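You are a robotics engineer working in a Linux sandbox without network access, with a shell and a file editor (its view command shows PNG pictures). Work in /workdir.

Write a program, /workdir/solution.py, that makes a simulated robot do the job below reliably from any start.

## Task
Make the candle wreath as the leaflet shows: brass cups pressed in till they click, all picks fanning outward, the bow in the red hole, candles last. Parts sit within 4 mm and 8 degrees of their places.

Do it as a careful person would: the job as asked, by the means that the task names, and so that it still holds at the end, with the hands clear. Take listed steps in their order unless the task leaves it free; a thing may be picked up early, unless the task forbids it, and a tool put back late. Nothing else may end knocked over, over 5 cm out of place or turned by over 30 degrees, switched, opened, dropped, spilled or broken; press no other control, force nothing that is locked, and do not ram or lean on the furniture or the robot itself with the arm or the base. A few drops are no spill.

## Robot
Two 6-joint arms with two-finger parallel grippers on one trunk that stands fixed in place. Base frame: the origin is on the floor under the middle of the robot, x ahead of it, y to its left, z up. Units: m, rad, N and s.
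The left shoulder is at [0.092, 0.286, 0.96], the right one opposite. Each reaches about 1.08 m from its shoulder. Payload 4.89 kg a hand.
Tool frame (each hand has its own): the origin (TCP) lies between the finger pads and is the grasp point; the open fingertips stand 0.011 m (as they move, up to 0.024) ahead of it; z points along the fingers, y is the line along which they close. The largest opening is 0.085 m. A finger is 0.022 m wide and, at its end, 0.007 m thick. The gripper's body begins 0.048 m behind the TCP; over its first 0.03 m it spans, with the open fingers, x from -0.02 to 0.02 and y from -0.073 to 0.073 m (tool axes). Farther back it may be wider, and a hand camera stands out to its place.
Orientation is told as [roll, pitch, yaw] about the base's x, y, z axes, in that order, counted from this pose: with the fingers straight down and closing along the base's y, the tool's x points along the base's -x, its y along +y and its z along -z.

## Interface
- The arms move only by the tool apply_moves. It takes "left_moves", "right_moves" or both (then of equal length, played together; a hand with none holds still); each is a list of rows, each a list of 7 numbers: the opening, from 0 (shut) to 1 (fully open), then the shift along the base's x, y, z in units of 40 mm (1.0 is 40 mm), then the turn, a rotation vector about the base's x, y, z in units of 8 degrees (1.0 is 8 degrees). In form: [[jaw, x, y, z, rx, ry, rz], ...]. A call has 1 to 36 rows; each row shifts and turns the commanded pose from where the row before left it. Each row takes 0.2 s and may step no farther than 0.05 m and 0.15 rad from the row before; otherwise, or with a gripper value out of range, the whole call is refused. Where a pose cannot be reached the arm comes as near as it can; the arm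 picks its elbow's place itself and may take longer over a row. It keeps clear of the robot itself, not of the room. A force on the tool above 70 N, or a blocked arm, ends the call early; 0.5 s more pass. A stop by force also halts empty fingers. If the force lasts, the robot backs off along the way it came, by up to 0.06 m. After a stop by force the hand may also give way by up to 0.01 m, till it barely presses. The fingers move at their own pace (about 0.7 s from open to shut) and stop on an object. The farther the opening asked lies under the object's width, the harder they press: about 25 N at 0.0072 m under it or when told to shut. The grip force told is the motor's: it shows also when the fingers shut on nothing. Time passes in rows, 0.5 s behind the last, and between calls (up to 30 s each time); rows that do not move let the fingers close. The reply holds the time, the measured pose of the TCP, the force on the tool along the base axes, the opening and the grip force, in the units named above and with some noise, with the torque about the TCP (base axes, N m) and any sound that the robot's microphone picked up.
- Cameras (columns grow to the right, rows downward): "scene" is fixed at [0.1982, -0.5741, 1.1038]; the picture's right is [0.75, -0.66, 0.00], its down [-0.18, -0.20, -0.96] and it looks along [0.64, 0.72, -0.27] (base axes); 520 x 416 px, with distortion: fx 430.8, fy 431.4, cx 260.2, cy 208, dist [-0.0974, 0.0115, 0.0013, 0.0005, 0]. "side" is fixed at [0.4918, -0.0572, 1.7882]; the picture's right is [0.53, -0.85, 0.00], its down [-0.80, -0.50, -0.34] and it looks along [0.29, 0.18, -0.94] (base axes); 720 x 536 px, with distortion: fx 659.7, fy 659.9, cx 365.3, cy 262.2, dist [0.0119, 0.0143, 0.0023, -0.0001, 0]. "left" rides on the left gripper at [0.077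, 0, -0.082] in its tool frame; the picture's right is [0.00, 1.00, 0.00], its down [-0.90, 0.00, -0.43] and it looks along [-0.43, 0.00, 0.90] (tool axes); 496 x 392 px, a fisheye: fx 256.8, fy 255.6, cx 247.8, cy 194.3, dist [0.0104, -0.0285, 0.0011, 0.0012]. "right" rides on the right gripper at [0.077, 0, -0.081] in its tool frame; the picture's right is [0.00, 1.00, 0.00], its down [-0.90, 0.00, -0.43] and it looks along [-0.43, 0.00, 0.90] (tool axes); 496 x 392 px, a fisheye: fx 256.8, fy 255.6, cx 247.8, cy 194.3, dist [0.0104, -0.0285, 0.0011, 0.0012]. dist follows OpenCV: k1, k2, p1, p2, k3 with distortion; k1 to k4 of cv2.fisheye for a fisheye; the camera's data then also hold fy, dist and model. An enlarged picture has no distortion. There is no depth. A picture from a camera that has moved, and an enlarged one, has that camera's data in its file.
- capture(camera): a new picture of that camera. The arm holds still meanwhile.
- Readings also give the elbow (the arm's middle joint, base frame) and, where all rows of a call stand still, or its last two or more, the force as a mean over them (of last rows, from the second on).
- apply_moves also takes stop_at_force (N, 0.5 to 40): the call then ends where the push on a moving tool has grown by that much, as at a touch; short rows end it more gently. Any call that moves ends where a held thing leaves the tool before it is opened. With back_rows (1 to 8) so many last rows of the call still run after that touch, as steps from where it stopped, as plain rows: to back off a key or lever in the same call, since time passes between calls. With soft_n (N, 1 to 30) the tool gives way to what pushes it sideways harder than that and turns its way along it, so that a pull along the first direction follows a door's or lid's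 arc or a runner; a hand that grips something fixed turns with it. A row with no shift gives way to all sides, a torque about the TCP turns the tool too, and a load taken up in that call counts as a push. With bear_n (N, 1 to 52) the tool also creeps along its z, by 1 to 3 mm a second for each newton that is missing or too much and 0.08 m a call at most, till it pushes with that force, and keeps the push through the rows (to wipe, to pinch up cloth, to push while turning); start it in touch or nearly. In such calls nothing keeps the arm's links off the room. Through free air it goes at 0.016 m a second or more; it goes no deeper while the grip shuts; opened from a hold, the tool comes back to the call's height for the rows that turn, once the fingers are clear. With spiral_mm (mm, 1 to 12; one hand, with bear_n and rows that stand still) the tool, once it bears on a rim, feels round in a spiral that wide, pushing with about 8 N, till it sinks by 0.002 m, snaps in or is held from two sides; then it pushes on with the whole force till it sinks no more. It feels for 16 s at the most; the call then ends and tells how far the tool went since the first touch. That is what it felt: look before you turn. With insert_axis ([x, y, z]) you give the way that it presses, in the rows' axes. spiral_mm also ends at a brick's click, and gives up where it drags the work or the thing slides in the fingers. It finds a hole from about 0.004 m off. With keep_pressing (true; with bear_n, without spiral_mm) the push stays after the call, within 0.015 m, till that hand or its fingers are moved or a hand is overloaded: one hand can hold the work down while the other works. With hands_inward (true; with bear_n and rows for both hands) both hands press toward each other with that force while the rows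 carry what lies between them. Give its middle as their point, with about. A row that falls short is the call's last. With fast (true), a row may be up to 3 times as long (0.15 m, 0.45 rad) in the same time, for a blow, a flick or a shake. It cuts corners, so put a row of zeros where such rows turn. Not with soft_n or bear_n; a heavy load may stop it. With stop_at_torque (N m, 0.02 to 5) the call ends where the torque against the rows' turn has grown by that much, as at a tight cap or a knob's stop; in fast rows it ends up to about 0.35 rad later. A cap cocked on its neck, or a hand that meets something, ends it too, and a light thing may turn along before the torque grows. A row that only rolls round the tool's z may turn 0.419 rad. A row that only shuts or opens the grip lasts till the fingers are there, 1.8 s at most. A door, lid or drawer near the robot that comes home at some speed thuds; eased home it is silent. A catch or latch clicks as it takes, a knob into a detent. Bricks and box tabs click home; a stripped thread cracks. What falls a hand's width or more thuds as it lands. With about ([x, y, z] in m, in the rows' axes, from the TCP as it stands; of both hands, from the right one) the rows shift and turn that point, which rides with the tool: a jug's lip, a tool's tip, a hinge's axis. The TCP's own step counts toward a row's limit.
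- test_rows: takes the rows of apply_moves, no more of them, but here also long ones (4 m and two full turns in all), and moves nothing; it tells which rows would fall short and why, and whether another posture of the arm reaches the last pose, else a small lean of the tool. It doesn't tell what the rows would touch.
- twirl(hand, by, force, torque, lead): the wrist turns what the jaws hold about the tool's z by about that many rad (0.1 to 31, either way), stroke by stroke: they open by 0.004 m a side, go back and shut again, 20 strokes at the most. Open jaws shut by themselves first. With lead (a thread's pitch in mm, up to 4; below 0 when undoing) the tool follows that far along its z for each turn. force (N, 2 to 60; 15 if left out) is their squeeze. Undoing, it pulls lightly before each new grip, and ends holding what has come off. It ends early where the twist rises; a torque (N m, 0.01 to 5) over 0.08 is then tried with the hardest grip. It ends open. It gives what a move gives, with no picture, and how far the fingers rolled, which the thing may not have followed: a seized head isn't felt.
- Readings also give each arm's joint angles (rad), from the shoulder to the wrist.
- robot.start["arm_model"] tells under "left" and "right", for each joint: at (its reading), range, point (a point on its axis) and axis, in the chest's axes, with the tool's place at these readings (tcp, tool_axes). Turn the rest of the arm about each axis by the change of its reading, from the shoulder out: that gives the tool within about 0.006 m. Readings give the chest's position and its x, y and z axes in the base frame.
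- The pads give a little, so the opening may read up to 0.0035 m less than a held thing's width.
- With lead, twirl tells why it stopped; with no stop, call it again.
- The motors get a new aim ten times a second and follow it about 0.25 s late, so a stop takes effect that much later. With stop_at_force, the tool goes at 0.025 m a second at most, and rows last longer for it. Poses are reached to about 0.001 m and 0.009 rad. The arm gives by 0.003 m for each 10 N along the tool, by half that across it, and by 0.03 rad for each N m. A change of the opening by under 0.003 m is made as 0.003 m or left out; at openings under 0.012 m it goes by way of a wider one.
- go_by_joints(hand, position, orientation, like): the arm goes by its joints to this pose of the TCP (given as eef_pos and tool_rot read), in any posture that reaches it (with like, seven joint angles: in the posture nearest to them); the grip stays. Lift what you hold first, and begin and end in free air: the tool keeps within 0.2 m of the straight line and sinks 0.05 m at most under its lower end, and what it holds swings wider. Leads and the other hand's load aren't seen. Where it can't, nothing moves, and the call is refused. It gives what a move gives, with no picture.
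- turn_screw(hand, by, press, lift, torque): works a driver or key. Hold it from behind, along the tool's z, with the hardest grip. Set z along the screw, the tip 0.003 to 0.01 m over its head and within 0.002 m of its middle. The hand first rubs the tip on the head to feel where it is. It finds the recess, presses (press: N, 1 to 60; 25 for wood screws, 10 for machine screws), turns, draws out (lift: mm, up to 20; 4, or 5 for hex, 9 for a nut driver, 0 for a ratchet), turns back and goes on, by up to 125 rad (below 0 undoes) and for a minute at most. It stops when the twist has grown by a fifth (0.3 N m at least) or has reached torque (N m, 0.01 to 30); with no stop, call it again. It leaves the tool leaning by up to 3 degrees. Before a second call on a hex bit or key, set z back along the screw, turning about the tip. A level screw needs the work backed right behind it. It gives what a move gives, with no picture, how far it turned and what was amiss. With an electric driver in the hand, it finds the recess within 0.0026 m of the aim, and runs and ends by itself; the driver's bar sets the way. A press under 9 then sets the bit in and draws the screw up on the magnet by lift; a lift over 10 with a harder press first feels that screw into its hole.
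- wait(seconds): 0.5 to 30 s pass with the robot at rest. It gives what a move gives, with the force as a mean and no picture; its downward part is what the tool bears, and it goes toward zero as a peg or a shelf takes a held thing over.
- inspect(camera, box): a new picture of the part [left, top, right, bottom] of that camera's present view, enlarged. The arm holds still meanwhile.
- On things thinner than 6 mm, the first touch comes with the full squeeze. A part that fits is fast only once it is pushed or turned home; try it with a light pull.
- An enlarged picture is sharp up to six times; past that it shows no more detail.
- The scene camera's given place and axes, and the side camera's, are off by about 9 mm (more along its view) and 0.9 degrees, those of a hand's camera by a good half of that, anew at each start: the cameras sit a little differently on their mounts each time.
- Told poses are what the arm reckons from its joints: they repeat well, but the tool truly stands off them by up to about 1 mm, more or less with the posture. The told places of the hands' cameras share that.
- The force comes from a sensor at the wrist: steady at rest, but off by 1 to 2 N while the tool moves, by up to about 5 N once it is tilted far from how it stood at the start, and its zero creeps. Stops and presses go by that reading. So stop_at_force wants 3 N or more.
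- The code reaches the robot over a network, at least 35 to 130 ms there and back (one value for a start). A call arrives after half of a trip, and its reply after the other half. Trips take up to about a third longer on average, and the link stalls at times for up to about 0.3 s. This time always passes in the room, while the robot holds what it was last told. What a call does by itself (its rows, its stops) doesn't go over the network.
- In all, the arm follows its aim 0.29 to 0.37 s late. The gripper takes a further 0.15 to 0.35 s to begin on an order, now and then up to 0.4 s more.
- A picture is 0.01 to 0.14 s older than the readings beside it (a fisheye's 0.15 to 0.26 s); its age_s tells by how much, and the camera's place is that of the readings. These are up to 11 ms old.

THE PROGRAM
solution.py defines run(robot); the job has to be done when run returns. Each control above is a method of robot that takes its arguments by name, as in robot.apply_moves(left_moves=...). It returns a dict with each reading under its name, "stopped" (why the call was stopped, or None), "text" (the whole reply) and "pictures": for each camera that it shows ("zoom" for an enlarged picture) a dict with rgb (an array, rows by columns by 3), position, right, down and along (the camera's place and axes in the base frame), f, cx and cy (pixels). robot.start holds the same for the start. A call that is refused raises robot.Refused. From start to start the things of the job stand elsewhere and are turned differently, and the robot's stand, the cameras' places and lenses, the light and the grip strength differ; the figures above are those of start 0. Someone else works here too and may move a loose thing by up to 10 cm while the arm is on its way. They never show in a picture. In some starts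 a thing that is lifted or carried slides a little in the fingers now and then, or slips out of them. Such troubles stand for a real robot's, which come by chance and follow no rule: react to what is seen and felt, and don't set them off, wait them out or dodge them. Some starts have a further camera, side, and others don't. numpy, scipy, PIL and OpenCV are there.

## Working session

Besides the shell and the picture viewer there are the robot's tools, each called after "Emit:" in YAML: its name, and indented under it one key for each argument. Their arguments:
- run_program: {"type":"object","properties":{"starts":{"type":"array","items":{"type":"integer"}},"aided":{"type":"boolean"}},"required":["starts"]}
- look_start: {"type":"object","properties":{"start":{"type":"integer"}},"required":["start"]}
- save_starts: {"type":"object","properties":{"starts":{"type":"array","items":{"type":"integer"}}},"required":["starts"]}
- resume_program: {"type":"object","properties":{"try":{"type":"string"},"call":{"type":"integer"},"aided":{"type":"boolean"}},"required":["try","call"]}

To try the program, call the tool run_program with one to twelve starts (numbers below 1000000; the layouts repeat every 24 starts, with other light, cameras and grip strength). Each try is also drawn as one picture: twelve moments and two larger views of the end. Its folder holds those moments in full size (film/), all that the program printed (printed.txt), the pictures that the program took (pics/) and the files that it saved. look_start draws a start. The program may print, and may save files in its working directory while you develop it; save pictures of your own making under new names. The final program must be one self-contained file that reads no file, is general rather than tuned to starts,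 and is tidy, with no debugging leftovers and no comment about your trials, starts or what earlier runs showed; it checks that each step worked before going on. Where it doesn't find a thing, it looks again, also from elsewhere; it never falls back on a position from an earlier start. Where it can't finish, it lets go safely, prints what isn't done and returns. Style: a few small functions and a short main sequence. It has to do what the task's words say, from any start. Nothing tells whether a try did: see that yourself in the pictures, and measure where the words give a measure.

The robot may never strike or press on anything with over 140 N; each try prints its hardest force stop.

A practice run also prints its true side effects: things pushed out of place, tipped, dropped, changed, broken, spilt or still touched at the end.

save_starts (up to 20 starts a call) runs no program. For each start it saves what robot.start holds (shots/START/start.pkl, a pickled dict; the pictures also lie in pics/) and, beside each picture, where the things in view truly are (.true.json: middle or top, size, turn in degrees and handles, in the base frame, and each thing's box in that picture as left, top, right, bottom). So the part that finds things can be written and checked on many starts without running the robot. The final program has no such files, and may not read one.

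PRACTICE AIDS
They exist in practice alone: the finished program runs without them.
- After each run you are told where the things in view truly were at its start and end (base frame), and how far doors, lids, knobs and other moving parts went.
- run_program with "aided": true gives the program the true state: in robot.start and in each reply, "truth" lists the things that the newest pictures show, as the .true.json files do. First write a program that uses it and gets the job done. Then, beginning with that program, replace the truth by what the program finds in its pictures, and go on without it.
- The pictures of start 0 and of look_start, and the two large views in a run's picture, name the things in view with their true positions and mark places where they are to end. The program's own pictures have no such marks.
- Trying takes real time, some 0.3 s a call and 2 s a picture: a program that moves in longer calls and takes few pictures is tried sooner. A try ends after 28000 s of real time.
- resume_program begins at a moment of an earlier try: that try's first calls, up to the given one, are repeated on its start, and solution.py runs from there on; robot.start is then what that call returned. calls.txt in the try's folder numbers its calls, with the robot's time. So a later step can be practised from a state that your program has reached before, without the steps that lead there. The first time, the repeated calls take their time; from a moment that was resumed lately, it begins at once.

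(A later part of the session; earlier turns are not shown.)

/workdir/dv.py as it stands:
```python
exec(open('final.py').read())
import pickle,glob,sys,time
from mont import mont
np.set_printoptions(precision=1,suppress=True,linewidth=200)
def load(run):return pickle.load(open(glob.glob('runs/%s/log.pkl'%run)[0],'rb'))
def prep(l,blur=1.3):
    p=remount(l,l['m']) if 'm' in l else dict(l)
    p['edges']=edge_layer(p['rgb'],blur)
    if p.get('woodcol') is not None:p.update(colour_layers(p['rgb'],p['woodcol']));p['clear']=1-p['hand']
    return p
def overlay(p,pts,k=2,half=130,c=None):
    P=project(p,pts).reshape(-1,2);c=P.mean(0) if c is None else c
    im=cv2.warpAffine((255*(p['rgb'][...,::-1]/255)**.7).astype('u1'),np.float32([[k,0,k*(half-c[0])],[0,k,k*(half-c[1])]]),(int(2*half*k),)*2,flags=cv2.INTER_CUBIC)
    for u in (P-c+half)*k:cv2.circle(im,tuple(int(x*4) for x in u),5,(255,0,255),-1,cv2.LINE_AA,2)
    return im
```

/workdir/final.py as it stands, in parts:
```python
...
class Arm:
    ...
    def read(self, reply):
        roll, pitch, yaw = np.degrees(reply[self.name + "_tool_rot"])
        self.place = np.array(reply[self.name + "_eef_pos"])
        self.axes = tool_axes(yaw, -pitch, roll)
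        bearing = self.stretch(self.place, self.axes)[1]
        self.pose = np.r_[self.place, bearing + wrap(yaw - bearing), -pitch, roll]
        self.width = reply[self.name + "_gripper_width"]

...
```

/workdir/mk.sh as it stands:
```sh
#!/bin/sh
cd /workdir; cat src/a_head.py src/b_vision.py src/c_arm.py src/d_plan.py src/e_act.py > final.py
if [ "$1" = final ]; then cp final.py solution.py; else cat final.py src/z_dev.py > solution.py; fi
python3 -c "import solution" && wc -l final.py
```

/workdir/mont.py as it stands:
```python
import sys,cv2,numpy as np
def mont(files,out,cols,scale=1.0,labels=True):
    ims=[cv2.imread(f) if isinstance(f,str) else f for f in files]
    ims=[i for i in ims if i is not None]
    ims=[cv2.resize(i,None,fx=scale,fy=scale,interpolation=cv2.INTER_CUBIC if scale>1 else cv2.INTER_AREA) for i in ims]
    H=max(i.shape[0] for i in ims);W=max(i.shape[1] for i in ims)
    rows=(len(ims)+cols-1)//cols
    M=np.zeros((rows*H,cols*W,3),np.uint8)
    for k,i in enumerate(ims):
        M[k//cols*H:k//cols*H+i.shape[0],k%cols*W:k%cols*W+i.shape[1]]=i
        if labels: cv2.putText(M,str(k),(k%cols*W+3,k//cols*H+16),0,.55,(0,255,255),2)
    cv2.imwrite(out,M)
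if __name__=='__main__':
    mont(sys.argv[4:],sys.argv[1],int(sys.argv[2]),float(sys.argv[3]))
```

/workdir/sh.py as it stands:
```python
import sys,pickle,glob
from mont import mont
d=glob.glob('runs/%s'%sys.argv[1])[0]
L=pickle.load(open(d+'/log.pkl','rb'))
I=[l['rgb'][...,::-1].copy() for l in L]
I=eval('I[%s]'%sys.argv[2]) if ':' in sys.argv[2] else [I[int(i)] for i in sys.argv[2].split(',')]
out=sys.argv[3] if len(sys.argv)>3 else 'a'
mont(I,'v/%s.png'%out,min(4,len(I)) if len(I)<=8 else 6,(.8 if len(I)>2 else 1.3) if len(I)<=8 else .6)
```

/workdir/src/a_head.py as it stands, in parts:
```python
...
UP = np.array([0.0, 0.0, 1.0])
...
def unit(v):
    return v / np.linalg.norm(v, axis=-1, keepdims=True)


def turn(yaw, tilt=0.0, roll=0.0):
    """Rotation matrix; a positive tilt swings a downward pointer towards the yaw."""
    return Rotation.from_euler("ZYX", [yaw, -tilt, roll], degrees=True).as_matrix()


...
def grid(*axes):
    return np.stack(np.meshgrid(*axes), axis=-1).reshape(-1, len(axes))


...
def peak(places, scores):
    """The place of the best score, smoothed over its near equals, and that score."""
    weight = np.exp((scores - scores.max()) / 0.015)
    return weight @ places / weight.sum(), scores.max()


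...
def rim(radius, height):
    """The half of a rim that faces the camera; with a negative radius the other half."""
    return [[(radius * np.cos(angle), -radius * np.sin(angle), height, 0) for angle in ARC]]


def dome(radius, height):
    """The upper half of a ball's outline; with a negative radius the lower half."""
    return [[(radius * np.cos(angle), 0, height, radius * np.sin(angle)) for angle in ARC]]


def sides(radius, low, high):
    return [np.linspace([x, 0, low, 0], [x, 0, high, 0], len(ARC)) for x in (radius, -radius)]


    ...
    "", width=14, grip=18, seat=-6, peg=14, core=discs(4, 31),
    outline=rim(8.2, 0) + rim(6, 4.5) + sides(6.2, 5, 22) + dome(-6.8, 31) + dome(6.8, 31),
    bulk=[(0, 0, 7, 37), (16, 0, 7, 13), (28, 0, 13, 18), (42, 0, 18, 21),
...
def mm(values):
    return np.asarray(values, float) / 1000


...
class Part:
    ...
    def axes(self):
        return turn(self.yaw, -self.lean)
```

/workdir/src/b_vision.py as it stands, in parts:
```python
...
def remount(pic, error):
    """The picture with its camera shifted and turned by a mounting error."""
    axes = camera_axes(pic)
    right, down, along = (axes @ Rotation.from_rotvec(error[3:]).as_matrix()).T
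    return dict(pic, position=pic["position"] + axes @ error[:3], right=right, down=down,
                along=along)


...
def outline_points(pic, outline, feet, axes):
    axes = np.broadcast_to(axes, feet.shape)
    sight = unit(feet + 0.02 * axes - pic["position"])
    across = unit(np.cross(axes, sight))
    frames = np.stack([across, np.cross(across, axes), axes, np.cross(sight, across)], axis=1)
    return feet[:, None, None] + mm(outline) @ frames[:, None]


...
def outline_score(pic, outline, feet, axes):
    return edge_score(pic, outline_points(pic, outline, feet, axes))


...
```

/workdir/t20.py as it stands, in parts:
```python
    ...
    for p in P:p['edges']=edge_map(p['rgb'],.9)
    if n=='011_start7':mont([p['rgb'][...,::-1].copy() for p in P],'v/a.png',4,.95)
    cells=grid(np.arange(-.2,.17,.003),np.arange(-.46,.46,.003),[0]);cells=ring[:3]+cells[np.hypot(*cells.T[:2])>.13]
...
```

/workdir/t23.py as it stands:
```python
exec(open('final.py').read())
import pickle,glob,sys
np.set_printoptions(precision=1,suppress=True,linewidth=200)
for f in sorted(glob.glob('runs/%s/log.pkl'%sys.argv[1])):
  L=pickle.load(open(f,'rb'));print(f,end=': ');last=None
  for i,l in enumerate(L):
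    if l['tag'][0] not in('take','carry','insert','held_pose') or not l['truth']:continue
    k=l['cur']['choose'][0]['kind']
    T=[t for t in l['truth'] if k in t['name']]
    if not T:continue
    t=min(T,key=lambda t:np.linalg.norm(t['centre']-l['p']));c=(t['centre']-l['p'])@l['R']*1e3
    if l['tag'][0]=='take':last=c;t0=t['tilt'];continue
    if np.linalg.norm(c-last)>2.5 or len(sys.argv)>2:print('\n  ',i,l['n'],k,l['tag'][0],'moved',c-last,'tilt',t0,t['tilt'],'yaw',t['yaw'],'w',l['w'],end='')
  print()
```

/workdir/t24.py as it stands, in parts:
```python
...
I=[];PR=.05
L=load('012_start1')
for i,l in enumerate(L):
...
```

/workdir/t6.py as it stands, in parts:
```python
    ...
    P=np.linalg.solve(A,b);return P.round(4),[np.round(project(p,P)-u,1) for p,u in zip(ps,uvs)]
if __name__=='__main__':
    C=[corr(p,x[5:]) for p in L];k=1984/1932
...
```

View /workdir/v/a.png

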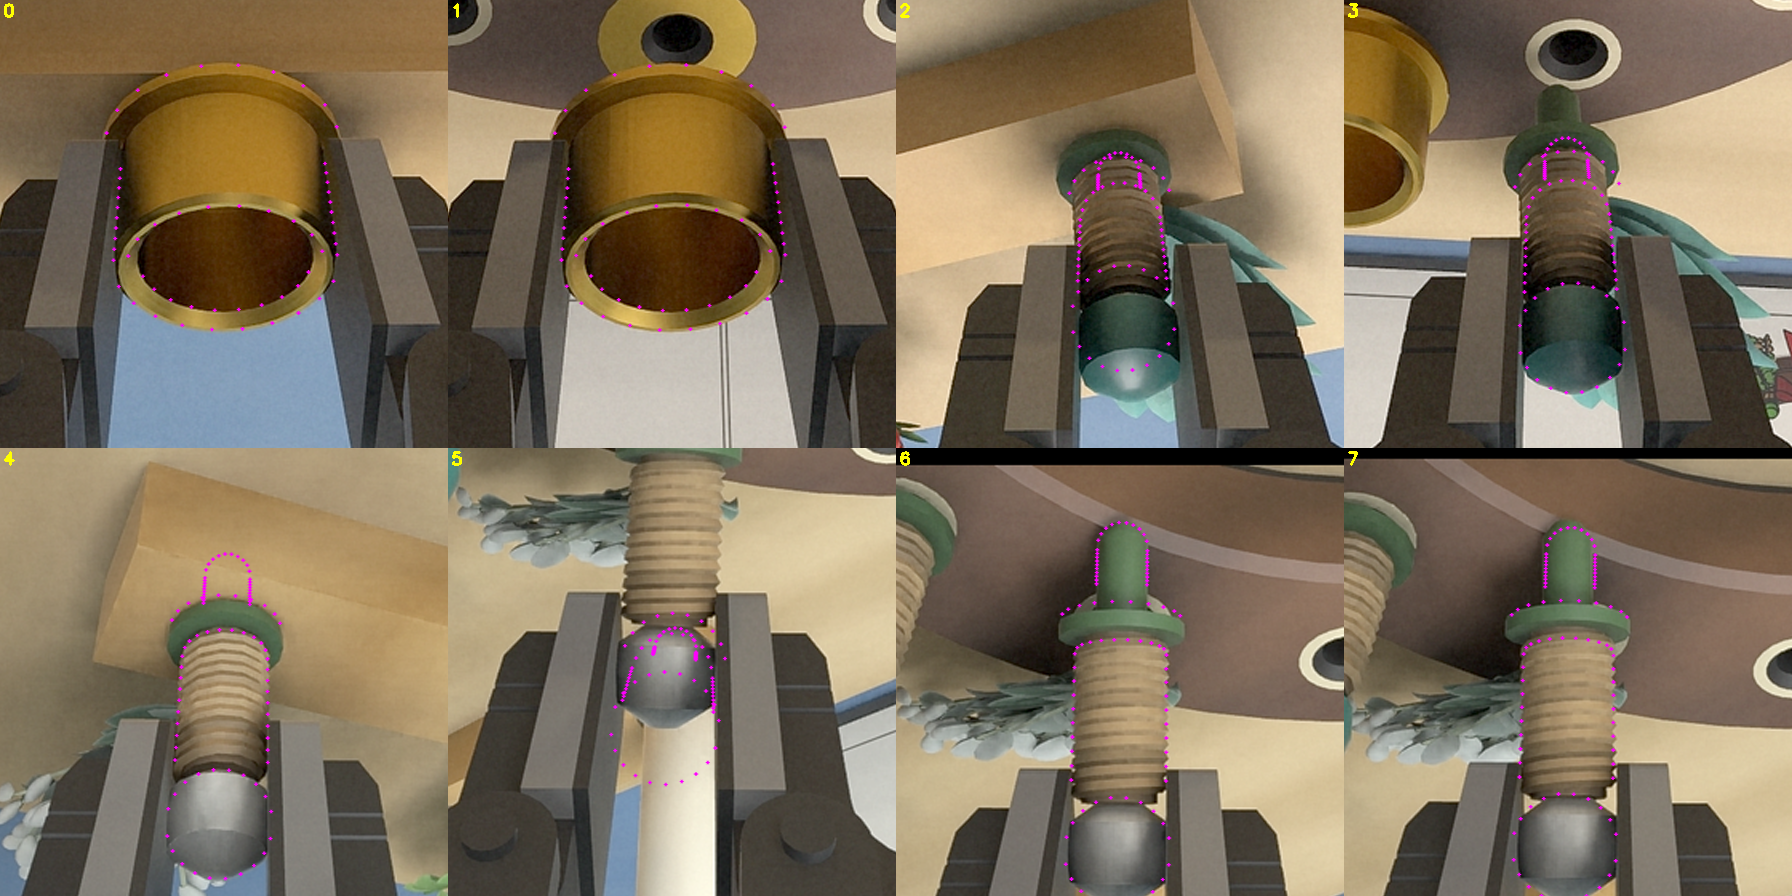

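```bash
cd /workdir && cat > t25.py <<'EOF'
exec(open('dv.py').read())
def edge2(rgb,blur,w,c):
    x=cv2.GaussianBlur(np.log(rgb.astype('f')+15),(0,0),blur);x-=(1-w)*x.mean(2,keepdims=True)
    down,across=np.gradient(x,axis=(0,1));e=((across+1j*down)**2).sum(2);e/=abs(e)+(c/blur)**2
    return np.dstack([e.real,e.imag]).astype('f')
OUT=rim(8.2,0)+rim(6,4)+sides(6.2,5,22)+rim(6,26)+dome(6.8,31)+sides(3.5,-10,-5)+dome(-3.5,-10)
def fit(p,foot,axis,R,PIV=31,PR=.05):
    piv=foot+axis*mm(PIV);x=np.zeros(4)
    for G in(grid(np.linspace(-4,4,5),[0],np.linspace(-12,2,21),np.linspace(-45,45,61)),grid(np.linspace(-1.5,1.5,9),np.linspace(-1,1,5),np.linspace(-1.5,1.5,9),np.linspace(-2,2,7))):
        G=G+x;A=Rotation.from_rotvec(G[:,3:]*R[:,1],degrees=True).apply(axis)
        F=piv+mm(G[:,:3])@np.array([np.cross(R[:,1],UP),R[:,1],UP])-A*mm(PIV)
        s=outline_score(p,OUT,F,A)-PR*(G[:,0]/4)**2
        x,sc=peak(G,s);f=peak(F,s)[0];a=peak(A,s)[0]
    return x,sc,f,a
D=[]
L=load('012_start1')
for i,l in enumerate(L):
    if l['tag'][0] not in('take','carry','insert') or i<30:continue
    q=l['cur']['measure']
    if l['tag'][0]=='take':foot=(q['at']-l['p'])@l['R']*[1,0,1];ax=unit(Part(**q).axes[:,2]@l['R']*[1,0,1])
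    else:D.append((l,l['p']+l['R']@foot,l['R']@ax,{44:29,45:26,46:30,47:24,48:27,49:28}.get(i,0)))
for r in('011_start2','011_start7'):
    for l in load(r):
        if l['tag'] in('grip','hover') and l['part']['kind'] not in('cup','candle','bow'):
            if l['tag']=='grip':foot=(l['part']['at']-l['p'])@l['R']*[1,0,1];ax=unit(turn(l['part']['yaw'],-2.5)[:,2]@l['R']*[1,0,1])
            else:D.append((remount(l,l['m']),l['p']+l['R']@foot,l['R']@ax,0))
if __name__=='__main__':
  for blur,w,c in((2,.2,.03),(3,.2,.03),(3,.1,.02),(3,.35,.04),(4,.3,.04)):
    R=[];I=[]
    for l,f,a,true in D:
        p=dict(l,edges=edge2(l['rgb'],blur,w,c));x,sc,f,a=fit(p,f,a,l['R']);R.append(np.r_[x[:3],x[3]-true,sc*10]);I.append(overlay(p,outline_points(p,OUT,f[None],a),1.2,140))
    R=np.array(R);print(blur,w,c,'bad',(abs(R[:,3])>5).sum(),'mean',R.mean(0),'sd',R.std(0),'min',R[:,4].min().round(1),'slid',R[3:9,3],R[3:9,2])
    if (blur,w)==(3,.2):mont([I[i] for i in(0,1,3,4,9,12,15,18,22,25,28,31)],'v/a.png',6,1)
EOF
python3 t25.py
```

```text
2 0.2 0.03 bad 14 mean [ 0.6  0.4 -1.7 -0.8  5.1] sd [ 1.   0.5  1.3 14.8  1.3] min 2.0 slid [-1.6  1.2  2.5  5.7  3.6 -1. ] [-4.8 -3.9 -3.9 -3.6 -3.9 -3.7]
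3 0.2 0.03 bad 14 mean [ 0.7  0.3 -1.8 -2.4  5.5] sd [ 0.9  0.6  2.  15.9  1.4] min 1.5 slid [ 0.7  1.7  3.5  4.7  1.8 -1.4] [-4.8 -3.9 -4.  -3.4 -3.9 -3.9]
3 0.1 0.02 bad 13 mean [ 0.8  0.4 -1.7 -1.5  5.7] sd [ 1.   0.6  1.5 14.9  1.5] min 2.4 slid [ 0.   3.6  5.2  4.8  4.1 -0.1] [-5.1 -4.  -4.2 -3.3 -3.8 -3.7]
3 0.35 0.04 bad 18 mean [ 0.4  0.4 -2.  -5.1  4.9] sd [ 1.   0.5  2.  16.7  1.3] min 2.2 slid [-0.6 -0.2  1.4  4.9  0.9 -0.1] [-4.5 -3.9 -3.8 -3.6 -4.  -4. ]
4 0.3 0.04 bad 19 mean [ 0.3  0.3 -2.1 -6.8  5. ] sd [ 0.9  0.6  2.7 18.2  1.3] min 2.5 slid [ 0.8 -1.3  2.   3.7 -0.3 -1.2] [-4.4 -4.2 -3.7 -3.5 -4.  -4. ]
```

View /workdir/v/a.png

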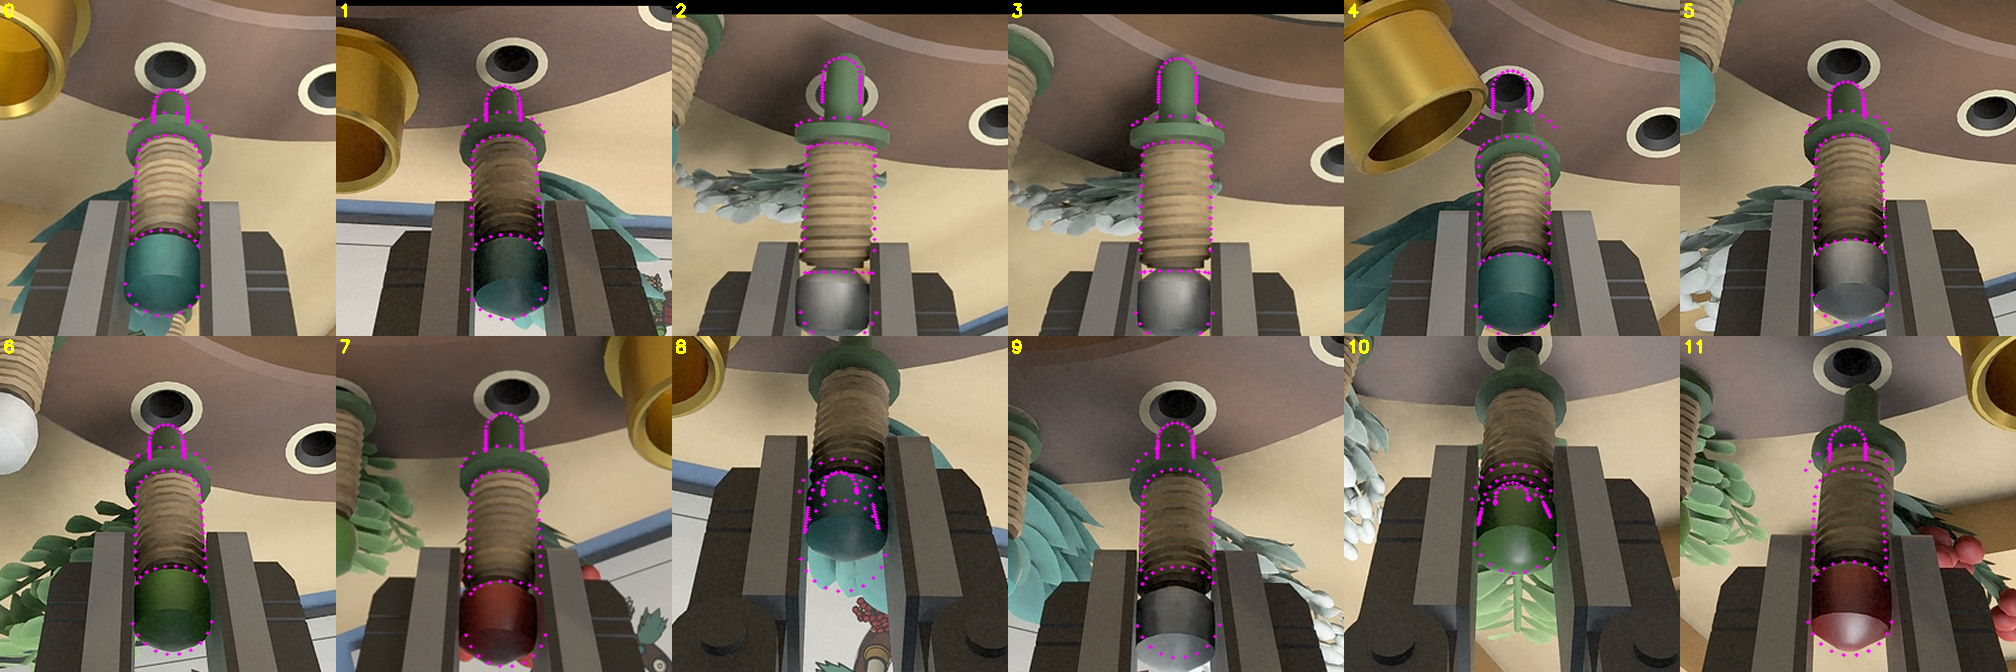

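```bash
cd /workdir && python3 - <<'EOF'
s=open('src/a_head.py').read()
s=s.replace("""    outline=rim(8.2, 0) + rim(6, 4.5) + sides(6.2, 5, 22) + dome(-6.8, 31) + dome(6.8, 31),""","""    outline=rim(8.2, 0) + rim(6, 4.5) + sides(6.2, 5, 22) + rim(6, 27.3) + rim(5.8, 34)
    + rim(-6.2, 34.3),""")
open('src/a_head.py','w').write(s)
EOF
./mk.sh
```

```text
840 final.py
```

Emit:
run_program:
  starts: [4,6,8,9,11,12]
  aided: true

```text
start 4: the program ran to its end; ended at 599 s after 329 calls; force stops 0; side effects: none; picture: runs/013_start4/film.png
truly, at the start (base frame, m): dinner candle middle [0.925, -0.049, 0.79], turned -90.0 degrees; dinner candle middle [0.925, -0.1, 0.79], turned -90.0 degrees; dinner candle middle [0.925, -0.151, 0.79], turned -90.0 degrees; willow pick middle [0.835, 0.476, 0.769], turned 90.0 degrees; willow pick middle [0.833, -0.225, 0.769], turned -90.0 degrees; willow pick middle [0.671, 0.475, 0.769], turned 90.0 degrees; bud pick middle [0.67, -0.226, 0.769], turned -90.0 degrees; bud pick middle [0.67, -0.105, 0.769], turned -90.0 degrees; bud pick middle [0.752, 0.355, 0.769], turned 90.0 degrees; fern pick middle [0.752, -0.106, 0.769], turned -90.0 degrees; fern pick middle [0.752, -0.225, 0.769], turned -90.0 degrees; fern pick middle [0.67, 0.356, 0.769], turned 90.0 degrees; berry pick middle [0.833, -0.106, 0.769], turned -90.0 degrees; berry pick middle [0.753, 0.476, 0.769], turned 90.0 degrees; berry pick middle [0.835, 0.356, 0.769], turned 90.0 degrees; bow pick middle [0.925, -0.236, 0.777], turned -90.0 degrees
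truly, at the end (base frame, m): dinner candle middle [0.895, 0.126, 0.818], turned -80.0 degrees; dinner candle middle [0.763, 0.213, 0.818], turned -80.0 degrees; dinner candle middle [0.763, 0.037, 0.818], turned -90.0 degrees; willow pick middle [0.709, 0.217, 0.773], turned 135.0 degrees; willow pick middle [0.8, -0.004, 0.773], turned -90.0 degrees; willow pick middle [0.918, 0.176, 0.773], turned 27.0 degrees; bud pick middle [0.851, 0.007, 0.774], turned -65.0 degrees; bud pick middle [0.892, 0.216, 0.773], turned 45.0 degrees; bud pick middle [0.681, 0.175, 0.773], turned 156.0 degrees; fern pick middle [0.681, 0.076, 0.773], turned -158.0 degrees; fern pick middle [0.892, 0.034, 0.773], turned -45.0 degrees; fern pick middle [0.849, 0.244, 0.773], turned 68.0 degrees; berry pick middle [0.709, 0.034, 0.773], turned -135.0 degrees; berry pick middle [0.919, 0.075, 0.773], turned -22.0 degrees; berry pick middle [0.801, 0.254, 0.773], turned 90.0 degrees; bow pick middle [0.672, 0.125, 0.781], turned 180.0 degrees
The wreath is finished.

start 6: the program ran to its end; ended at 596 s after 330 calls; force stops 0; side effects: none; picture: runs/013_start6/film.png
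truly, at the start (base frame, m): dinner candle middle [0.925, -0.199, 0.79], turned -90.0 degrees; dinner candle middle [0.925, -0.25, 0.79], turned -90.0 degrees; dinner candle middle [0.925, -0.301, 0.79], turned -90.0 degrees; willow pick middle [0.835, 0.326, 0.769], turned 90.0 degrees; willow pick middle [0.833, -0.375, 0.769], turned -90.0 degrees; willow pick middle [0.671, 0.325, 0.769], turned 90.0 degrees; bud pick middle [0.67, -0.376, 0.769], turned -90.0 degrees; bud pick middle [0.67, -0.255, 0.769], turned -90.0 degrees; bud pick middle [0.752, 0.205, 0.769], turned 90.0 degrees; fern pick middle [0.752, -0.256, 0.769], turned -90.0 degrees; fern pick middle [0.752, -0.375, 0.769], turned -90.0 degrees; fern pick middle [0.67, 0.206, 0.769], turned 90.0 degrees; berry pick middle [0.833, -0.256, 0.769], turned -90.0 degrees; berry pick middle [0.753, 0.326, 0.769], turned 90.0 degrees; berry pick middle [0.835, 0.206, 0.769], turned 90.0 degrees; bow pick middle [0.925, -0.386, 0.777], turned -90.0 degrees
truly, at the end (base frame, m): dinner candle middle [0.895, -0.025, 0.818], turned -70.0 degrees; dinner candle middle [0.763, -0.113, 0.818], turned -80.0 degrees; dinner candle middle [0.763, 0.063, 0.818], turned -80.0 degrees; willow pick middle [0.709, 0.067, 0.773], turned 135.0 degrees; willow pick middle [0.799, -0.154, 0.773], turned -92.0 degrees; willow pick middle [0.919, 0.026, 0.773], turned 25.0 degrees; bud pick middle [0.892, 0.066, 0.773], turned 45.0 degrees; bud pick middle [0.851, -0.143, 0.774], turned -65.0 degrees; bud pick middle [0.682, 0.027, 0.773], turned 153.0 degrees; fern pick middle [0.892, -0.116, 0.773], turned -45.0 degrees; fern pick middle [0.681, -0.075, 0.773], turned -157.0 degrees; fern pick middle [0.852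, 0.093, 0.774], turned 64.0 degrees; berry pick middle [0.708, -0.116, 0.773], turned -135.0 degrees; berry pick middle [0.801, 0.104, 0.773], turned 90.0 degrees; berry pick middle [0.919, -0.075, 0.773], turned -22.0 degrees; bow pick middle [0.672, -0.022, 0.781], turned 175.0 degrees
The wreath is finished.

start 8: the program ran to its end; ended at 586 s after 327 calls; force stops 0; side effects: none; picture: runs/013_start8/film.png
truly, at the start (base frame, m): dinner candle middle [0.925, -0.099, 0.79], turned -90.0 degrees; dinner candle middle [0.925, -0.15, 0.79], turned -90.0 degrees; dinner candle middle [0.925, -0.201, 0.79], turned -90.0 degrees; willow pick middle [0.835, 0.426, 0.769], turned 90.0 degrees; willow pick middle [0.833, -0.275, 0.769], turned -90.0 degrees; willow pick middle [0.671, 0.425, 0.769], turned 90.0 degrees; bud pick middle [0.67, -0.276, 0.769], turned -90.0 degrees; bud pick middle [0.67, -0.155, 0.769], turned -90.0 degrees; bud pick middle [0.752, 0.305, 0.769], turned 90.0 degrees; fern pick middle [0.752, -0.156, 0.769], turned -90.0 degrees; fern pick middle [0.752, -0.275, 0.769], turned -90.0 degrees; fern pick middle [0.67, 0.306, 0.769], turned 90.0 degrees; berry pick middle [0.833, -0.156, 0.769], turned -90.0 degrees; berry pick middle [0.753, 0.426, 0.769], turned 90.0 degrees; berry pick middle [0.835, 0.306, 0.769], turned 90.0 degrees; bow pick middle [0.925, -0.286, 0.777], turned -90.0 degrees
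truly, at the end (base frame, m): dinner candle middle [0.895, 0.075, 0.818], turned -60.0 degrees; dinner candle middle [0.763, 0.162, 0.818], turned -80.0 degrees; dinner candle middle [0.763, -0.013, 0.818], turned -90.0 degrees; willow pick middle [0.919, 0.125, 0.773], turned 25.0 degrees; willow pick middle [0.8, -0.054, 0.773], turned -89.0 degrees; willow pick middle [0.708, 0.166, 0.773], turned 135.0 degrees; bud pick middle [0.85, -0.044, 0.773], turned -67.0 degrees; bud pick middle [0.891, 0.166, 0.773], turned 45.0 degrees; bud pick middle [0.681, 0.126, 0.773], turned 155.0 degrees; fern pick middle [0.682, 0.023, 0.773], turned -154.0 degrees; fern pick middle [0.892, -0.016, 0.773], turned -45.0 degrees; fern pick middle [0.85, 0.194, 0.773], turned 67.0 degrees; berry pick middle [0.709, -0.016, 0.773], turned -135.0 degrees; berry pick middle [0.918, 0.022, 0.773], turned -27.0 degrees; berry pick middle [0.801, 0.204, 0.773], turned 90.0 degrees; bow pick middle [0.672, 0.075, 0.781], turned 180.0 degrees
The wreath is finished.

start 9: the program ran to its end; ended at 587 s after 330 calls; force stops 0; side effects: none; picture: runs/013_start9/film.png
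truly, at the start (base frame, m): dinner candle middle [0.925, -0.199, 0.79], turned -90.0 degrees; dinner candle middle [0.925, -0.25, 0.79], turned -90.0 degrees; dinner candle middle [0.925, -0.301, 0.79], turned -90.0 degrees; willow pick middle [0.835, 0.326, 0.769], turned 90.0 degrees; willow pick middle [0.833, -0.375, 0.769], turned -90.0 degrees; willow pick middle [0.671, 0.325, 0.769], turned 90.0 degrees; bud pick middle [0.67, -0.376, 0.769], turned -90.0 degrees; bud pick middle [0.67, -0.255, 0.769], turned -90.0 degrees; bud pick middle [0.752, 0.205, 0.769], turned 90.0 degrees; fern pick middle [0.752, -0.256, 0.769], turned -90.0 degrees; fern pick middle [0.752, -0.375, 0.769], turned -90.0 degrees; fern pick middle [0.67, 0.206, 0.769], turned 90.0 degrees; berry pick middle [0.833, -0.256, 0.769], turned -90.0 degrees; berry pick middle [0.753, 0.326, 0.769], turned 90.0 degrees; berry pick middle [0.835, 0.206, 0.769], turned 90.0 degrees; bow pick middle [0.925, -0.386, 0.777], turned -90.0 degrees
truly, at the end (base frame, m): dinner candle middle [0.894, -0.025, 0.818], turned -70.0 degrees; dinner candle middle [0.763, -0.113, 0.818], turned -80.0 degrees; dinner candle middle [0.764, 0.062, 0.818], turned -81.0 degrees; willow pick middle [0.709, 0.066, 0.773], turned 135.0 degrees; willow pick middle [0.799, -0.154, 0.773], turned -90.0 degrees; willow pick middle [0.919, 0.025, 0.773], turned 24.0 degrees; bud pick middle [0.892, 0.066, 0.773], turned 45.0 degrees; bud pick middle [0.85, -0.144, 0.773], turned -68.0 degrees; bud pick middle [0.682, 0.026, 0.773], turned 154.0 degrees; fern pick middle [0.892, -0.116, 0.773], turned -45.0 degrees; fern pick middle [0.681, -0.075, 0.773], turned -157.0 degrees; fern pick middle [0.849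, 0.094, 0.773], turned 68.0 degrees; berry pick middle [0.709, -0.116, 0.773], turned -135.0 degrees; berry pick middle [0.918, -0.077, 0.773], turned -26.0 degrees; berry pick middle [0.8, 0.104, 0.773], turned 91.0 degrees; bow pick middle [0.673, -0.017, 0.781], turned 164.0 degrees
the bow does not sit right
The wreath is finished.

start 11: the program ran to its end; ended at 595 s after 330 calls; force stops 0; side effects: none; picture: runs/013_start11/film.png
truly, at the start (base frame, m): dinner candle middle [0.925, -0.149, 0.79], turned -90.0 degrees; dinner candle middle [0.925, -0.2, 0.79], turned -90.0 degrees; dinner candle middle [0.925, -0.251, 0.79], turned -90.0 degrees; willow pick middle [0.835, 0.376, 0.769], turned 90.0 degrees; willow pick middle [0.833, -0.325, 0.769], turned -90.0 degrees; willow pick middle [0.671, 0.375, 0.769], turned 90.0 degrees; bud pick middle [0.67, -0.326, 0.769], turned -90.0 degrees; bud pick middle [0.67, -0.205, 0.769], turned -90.0 degrees; bud pick middle [0.752, 0.255, 0.769], turned 90.0 degrees; fern pick middle [0.752, -0.206, 0.769], turned -90.0 degrees; fern pick middle [0.752, -0.325, 0.769], turned -90.0 degrees; fern pick middle [0.67, 0.256, 0.769], turned 90.0 degrees; berry pick middle [0.833, -0.206, 0.769], turned -90.0 degrees; berry pick middle [0.753, 0.376, 0.769], turned 90.0 degrees; berry pick middle [0.835, 0.256, 0.769], turned 90.0 degrees; bow pick middle [0.925, -0.336, 0.777], turned -90.0 degrees
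truly, at the end (base frame, m): dinner candle middle [0.895, 0.025, 0.818], turned -69.0 degrees; dinner candle middle [0.763, -0.063, 0.818], turned -79.0 degrees; dinner candle middle [0.763, 0.113, 0.818], turned -91.0 degrees; willow pick middle [0.709, 0.117, 0.773], turned 135.0 degrees; willow pick middle [0.8, -0.104, 0.773], turned -90.0 degrees; willow pick middle [0.919, 0.075, 0.773], turned 24.0 degrees; bud pick middle [0.892, 0.116, 0.773], turned 45.0 degrees; bud pick middle [0.85, -0.093, 0.774], turned -66.0 degrees; bud pick middle [0.682, 0.076, 0.773], turned 154.0 degrees; fern pick middle [0.892, -0.066, 0.773], turned -45.0 degrees; fern pick middle [0.681, -0.025, 0.773], turned -157.0 degrees; fern pick middle [0.85, 0.144, 0.774], turned 66.0 degrees; berry pick middle [0.708, -0.066, 0.773], turned -135.0 degrees; berry pick middle [0.918, -0.026, 0.773], turned -25.0 degrees; berry pick middle [0.8, 0.154, 0.773], turned 90.0 degrees; bow pick middle [0.672, 0.025, 0.781], turned -179.0 degrees
The wreath is finished.

start 12: the program ran to its end; ended at 99 s after 55 calls; force stops 0; side effects: none; picture: runs/013_start12/film.png
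truly, at the start (base frame, m): dinner candle middle [0.925, -0.149, 0.79], turned -90.0 degrees; dinner candle middle [0.925, -0.2, 0.79], turned -90.0 degrees; dinner candle middle [0.925, -0.251, 0.79], turned -90.0 degrees; willow pick middle [0.835, 0.376, 0.769], turned 90.0 degrees; willow pick middle [0.833, -0.325, 0.769], turned -90.0 degrees; willow pick middle [0.671, 0.375, 0.769], turned 90.0 degrees; bud pick middle [0.67, -0.326, 0.769], turned -90.0 degrees; bud pick middle [0.67, -0.205, 0.769], turned -90.0 degrees; bud pick middle [0.752, 0.255, 0.769], turned 90.0 degrees; fern pick middle [0.752, -0.206, 0.769], turned -90.0 degrees; fern pick middle [0.752, -0.325, 0.769], turned -90.0 degrees; fern pick middle [0.67, 0.256, 0.769], turned 90.0 degrees; berry pick middle [0.833, -0.206, 0.769], turned -90.0 degrees; berry pick middle [0.753, 0.376, 0.769], turned 90.0 degrees; berry pick middle [0.835, 0.256, 0.769], turned 90.0 degrees; bow pick middle [0.925, -0.336, 0.777], turned -90.0 degrees
truly, at the end (base frame, m): dinner candle middle [0.925, -0.149, 0.79], turned -90.0 degrees; dinner candle middle [0.925, -0.2, 0.79], turned -90.0 degrees; dinner candle middle [0.925, -0.251, 0.79], turned -90.0 degrees; willow pick middle [0.835, 0.376, 0.769], turned 90.0 degrees; willow pick middle [0.833, -0.326, 0.769], turned -90.0 degrees; willow pick middle [0.671, 0.375, 0.769], turned 90.0 degrees; bud pick middle [0.67, -0.326, 0.769], turned -90.0 degrees; bud pick middle [0.67, -0.206, 0.769], turned -90.0 degrees; bud pick middle [0.752, 0.256, 0.769], turned 90.0 degrees; fern pick middle [0.752, -0.206, 0.769], turned -90.0 degrees; fern pick middle [0.752, -0.326, 0.769], turned -90.0 degrees; fern pick middle [0.67, 0.256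, 0.769], turned 90.0 degrees; berry pick middle [0.833, -0.206, 0.769], turned -90.0 degrees; berry pick middle [0.753, 0.376, 0.769], turned 90.0 degrees; berry pick middle [0.835, 0.256, 0.769], turned 90.0 degrees; bow pick middle [0.925, -0.336, 0.777], turned -90.0 degrees
  48 l 92 carry [0.922, 0.3195, 0.871] [  0.  -15.1 -10. ] F[0.2, 0.9, -0.4] w0.0000  stopped in row 6 (left hand): the held thing left the tool; the commanded pose is now the measured o 
Stopped: the cup slipped out. Not done: cup in hole 8, cup in hole 3, cup in hole 13, willow in hole 4, willow in hole 9, willow in hole 14, bud in hole 5, bud in hole 10, bud in hole 15, fern in hole 6, fern in hole 11, fern in hole 1, berry in hole 7, berry in hole 12, berry in hole 2, bow in hole 0, candle in hole 8, candle in hole 3, candle in hole 13
```

```bash
cd /workdir; python3 t23.py '013*'; tail -22 runs/013_start12/log.txt | cut -c1-230; python3 sh.py 013_start12 -4:; for r in runs/013*; do echo $r $(grep -c "'insert'" $r/log.txt) $(grep -c spiral $r/log.txt) $(grep -c snap $r/log.txt) $(grep 'measure -> bow' $r/log.txt | sed 's/measure -> //'); done
```

```text
runs/013_start11/log.pkl: 
runs/013_start12/log.pkl: 
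runs/013_start4/log.pkl: 
runs/013_start6/log.pkl: 
runs/013_start8/log.pkl: 
runs/013_start9/log.pkl: 
  39 r 63 face [0.7706, -0.2447, 0.964] [ 0.1 14.7  0. ] F[0.8, -0.6, -0.2] w0.0853   
  40 PIC 17 ['rack_views', 'survey']
  41 r 66 park [0.4994, -0.4799, 1.0288] [-0.3  0.2 -0.1] F[0.1, 0.3, -0.3] w0.0853   
find_parts -> [bud([0.6706, -0.2948, 0.7599] y-90.0 s0.50) candle([0.9258, -0.2509, 0.7429] y0.0 s0.50) cup([0.9224, 0.3191, 0.7599] y0.0 s0.49) cup([0.9258, 0.3881, 0.7599] y0.0 s0.46) candle([0.9231, -0.1999, 0.7429] y0.0 s0.44)
choose -> [cup([0.9224, 0.3191, 0.7599] y0.0 s0.49) plan(left c0.2 t15 -10>-20)] (1.5s)
  42 l 84 fit_part [0.9189, 0.3188, 0.9103] [ -0.1 -15.  -10.1] F[-0.6, 1.1, 0.3] w0.0413   
  43 PIC 18 ['measure', 'fit_part']
measure -> cup([0.9254, 0.3191, 0.7599] y0.0 s0.88) (0.1s)
  44 l 86 take [0.9229, 0.3191, 0.8409] [ -0.1 -15.1 -10. ] F[-0.4, 1.2, -0.2] w0.0413   
  45 l 88 take [0.9225, 0.3195, 0.7911] [ -0.1 -15.1 -10. ] F[-0.5, 1.0, 0.0] w0.0413 {'stop_at_force': 10}  
  46 l 90 take [0.9224, 0.3195, 0.7912] [  0.  -15.1 -10. ] F[-0.3, 0.5, 0.8] w0.0275   
  47 PIC 19 ['take', 'fit_part']
take -> [[0.0053, 0.0, 0.031] [[-0.9506, 0.1681, -0.2609], [0.1741, 0.9847, 0.0], [0.257, -0.0454, -0.9654]]] (0.1s)
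put_pose -> [0.8923, 0.0243, 0.7972, -20.0, 15.1261, 0.0] (0.0s)
  48 l 92 carry [0.922, 0.3195, 0.871] [  0.  -15.1 -10. ] F[0.2, 0.9, -0.4] w0.0000  stopped in row 6 (left hand): the held thing left the tool; the commanded pose is now the measured o 
  49 PIC 20 ['carry', 'fit_part']
  50 l 93 fit_part [0.9217, 0.3195, 0.9512] [  0.  -15.3 -10. ] F[0.0, 0.7, -0.5] w0.0853   
  51 PIC 21 ['fit_part', 'run']
  52 l 94 run [0.9217, 0.3195, 0.951] [  0.  -15.3 -10. ] F[-0.1, 0.7, -0.5] w0.0853   
  53 l 97 park [0.4993, 0.4798, 1.0304] [-0.1  0.1 -0.2] F[-0.2, 1.4, -0.3] w0.0853   
  54 r 98 run [0.4998, -0.4794, 1.0289] [-0.3  0.3  0. ] F[0.1, 0.2, -0.2] w0.0853   
  55 r 99 park [0.4998, -0.4794, 1.0289] [-0.3  0.3  0. ] F[0.0, 0.1, -0.1] w0.0853   
runs/013_start11 0 1 3 bow([0.9245, -0.3049, 0.7595] y-90.0 s0.65) (0.1s) bow([0.7039, 0.0259, 0.7655] y-177.4 s0.64) (0.1s)
runs/013_start12 0 0 0
runs/013_start4 0 0 3 bow([0.9243, -0.205, 0.7576] y-89.1 s0.69) (0.1s) bow([0.7042, 0.1264, 0.7636] y-177.4 s0.62) (0.1s)
runs/013_start6 0 0 3 bow([0.9243, -0.355, 0.759] y-87.4 s0.65) (0.1s) bow([0.704, -0.0233, 0.765] y177.1 s0.64) (0.1s)
runs/013_start8 0 0 3 bow([0.9253, -0.2553, 0.7577] y-90.0 s0.68) (0.1s) bow([0.7052, 0.0759, 0.7637] y-179.0 s0.63) (0.1s)
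runs/013_start9 0 1 3 bow([0.9254, -0.3558, 0.7586] y-90.3 s0.67) (0.1s) bow([0.704, -0.0255, 0.7646] y163.9 s0.66) (0.2s)
```

View /workdir/v/a.png

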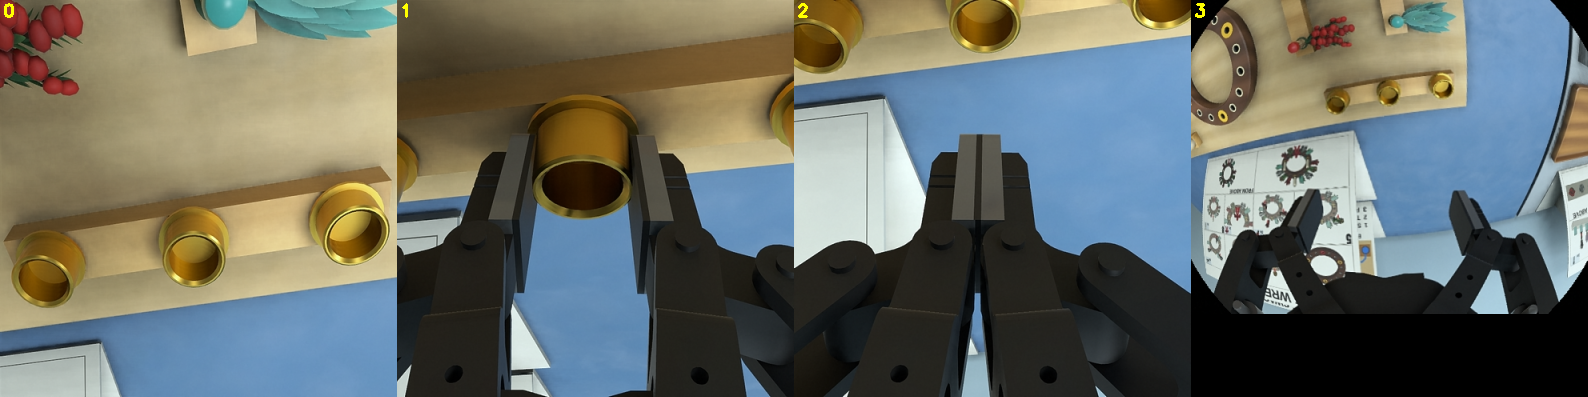

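```bash
cd /workdir && cat > t26.py <<'EOF'
exec(open('dv.py').read())
for f in sorted(glob.glob('runs/%s/log.pkl'%sys.argv[1])):
    L=pickle.load(open(f,'rb'));o=[]
    for i,l in enumerate(L):
        if 'choose' in l['cur'] and l['cur']['choose'][0]['kind']=='bow':
            t=[t for t in l['truth'] or [] if 'bow' in t['name']];pl=l['cur']['choose'][1]
            o.append('%d %s %s w%.1f'%(i,l['tag'][0][:5],'%.0f/%d'%(t[0]['yaw'],t[0]['tilt']) if t else '-',l['w']*1e3))
    if o:print(f[5:-8],pl['arm'],pl['tilt'],pl['take_yaw'],round(pl['put_yaw']),round(pl['cost'],1),' | '.join(o))
EOF
python3 t26.py '013*'; grep -A32 'choose -> \[bow' runs/013_start9/log.txt | cut -c1-170; python3 sh.py 013_start9 78:84
```

```text
013_start11 right 25 80 -5 9.4 78 measu -90/2 w30.4 | 79 measu -90/2 w30.4 | 80 take -90/3 w16.0 | 81 carry -179/0 w16.0 | 82 measu -179/6 w30.4 | 83 measu -179/6 w30.4
013_start4 right 20 90 0 10.5 78 measu -90/2 w29.5 | 79 measu -90/2 w29.5 | 80 take -90/2 w16.1 | 81 carry 180/0 w16.1 | 82 measu 180/6 w30.4 | 83 measu 180/6 w30.4
013_start6 right 0 -90 180 7.9 78 measu -90/2 w30.5 | 79 measu -90/2 w30.5 | 80 take -91/2 w15.9 | 81 carry 176/1 w15.9 | 82 measu 175/7 w29.7 | 83 measu 175/7 w29.7
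013_start8 right 15 90 0 9.6 78 measu -90/2 w30.5 | 79 measu -90/2 w30.5 | 80 take -90/2 w15.9 | 81 carry 180/1 w15.9 | 82 measu 180/6 w30.5 | 83 measu 180/6 w30.5
013_start9 right 10 70 -15 8.5 78 measu -90/2 w30.4 | 79 measu -90/2 w30.4 | 80 take -110/5 w16.1 | 81 carry 160/2 w16.1 | 82 measu 163/8 w30.4 | 83 measu 163/8 w30.4
choose -> [bow([0.9276, -0.3584, 0.7592] y-95.0 s0.37) plan(right c8.5 t10 70>-15)] (0.1s)
  265 r 481 fit_part [0.9268, -0.3556, 0.9091] [-0.2 -9.9 70.2] F[-0.3, -0.8, -0.7] w0.0304   
  266 PIC 78 ['measure', 'fit_part']
  267 r 485 face [0.8834, -0.3536, 0.9242] [  0.  -15.2  -5.2] F[0.6, -1.1, 0.2] w0.0304   
  268 PIC 79 ['measure', 'fit_part']
  269 r 488 measure [0.9267, -0.3571, 0.9091] [ 0.  -9.9 70.2] F[0.3, -0.8, -0.6] w0.0304   
measure -> bow([0.9254, -0.3558, 0.7586] y-90.3 s0.67) (0.1s)
  270 r 489 take [0.9244, -0.3541, 0.8528] [ 0.1 -9.9 70.2] F[0.2, -0.7, -1.0] w0.0300   
  271 r 492 take [0.9245, -0.354, 0.8037] [ 0.1 -9.9 70.2] F[-0.3, -1.4, -0.4] w0.0300 {'stop_at_force': 10}  
  272 r 494 take [0.9248, -0.3541, 0.8041] [-0.1 -9.8 69.7] F[0.8, -1.0, 0.2] w0.0161   
  273 PIC 80 ['take', 'fit_part']
take -> [[0.0091, -0.0, 0.0446] [[0.9317, -0.3393, -0.1296], [-0.3422, -0.9396, -0.0], [-0.1218, 0.0444, -0.9916]]] (0.1s)
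put_pose -> [0.7083, -0.0266, 0.81, -20.0431, 7.4487, 0.0] (0.0s)
  274 r 496 carry [0.9247, -0.354, 0.9144] [ 0.1 -9.9 69.7] F[0.1, -1.0, -0.5] w0.0161   
  275 r 500 carry [0.7087, -0.0265, 0.8588] [ -0.2  -7.4 -20. ] F[-0.5, -1.2, 0.7] w0.0161   
  276 r 501 carry [0.7089, -0.0265, 0.8323] [ -0.2  -7.4 -20. ] F[0.2, -0.9, 0.3] w0.0161   
  277 PIC 81 ['carry', 'fit_part']
  278 r 504 insert [0.7082, -0.0261, 0.8096] [ -0.2  -7.4 -20. ] F[0.4, 0.0, 1.4] w0.0161 {'stop_at_force': 7} stopped in row 8 (right hand): the force on the tool change
insert -> True (0.0s)
  279 r 505 let_go [0.7082, -0.0261, 0.8096] [ -0.2  -7.4 -20. ] F[0.5, -0.6, 0.5] w0.0304   
  280 r 507 let_go [0.7082, -0.027, 0.9093] [  0.4  -7.8 -20.1] F[-0.3, -0.8, -0.4] w0.0304   
  281 PIC 82 ['measure', 'fit_part']
  282 r 512 face [0.7049, -0.0699, 0.9296] [ -0.1 -15.1  89.9] F[0.4, -0.4, -1.3] w0.0304   
  283 PIC 83 ['measure', 'fit_part']
  284 r 516 measure [0.708, -0.0273, 0.91] [  0.1  -7.5 -20.1] F[0.1, -1.1, -0.2] w0.0304   
measure -> bow([0.704, -0.0255, 0.7646] y163.9 s0.66) (0.2s)
sits_right -> False (0.0s)
choose -> [candle([0.9249, -0.1994, 0.7422] y0.0 s0.38) plan(right c0.3 t20 -20>0)] (1.4s)
  285 r 520 fit_part [0.9208, -0.1981, 0.9093] [  0.2 -19.8 -20. ] F[-0.1, -0.8, 0.2] w0.0343   
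  286 PIC 84 ['measure', 'fit_part']
measure -> candle([0.9258, -0.1995, 0.7416] y0.0 s0.80) (0.1s)
  287 r 521 take [0.9219, -0.1986, 0.8679] [  0.2 -19.9 -20. ] F[0.0, -1.2, 1.0] w0.0343   
  288 r 524 take [0.9224, -0.1978, 0.8178] [ -0.3 -19.9 -19.9] F[0.1, -1.4, 1.2] w0.0343 {'stop_at_force': 10}  
```

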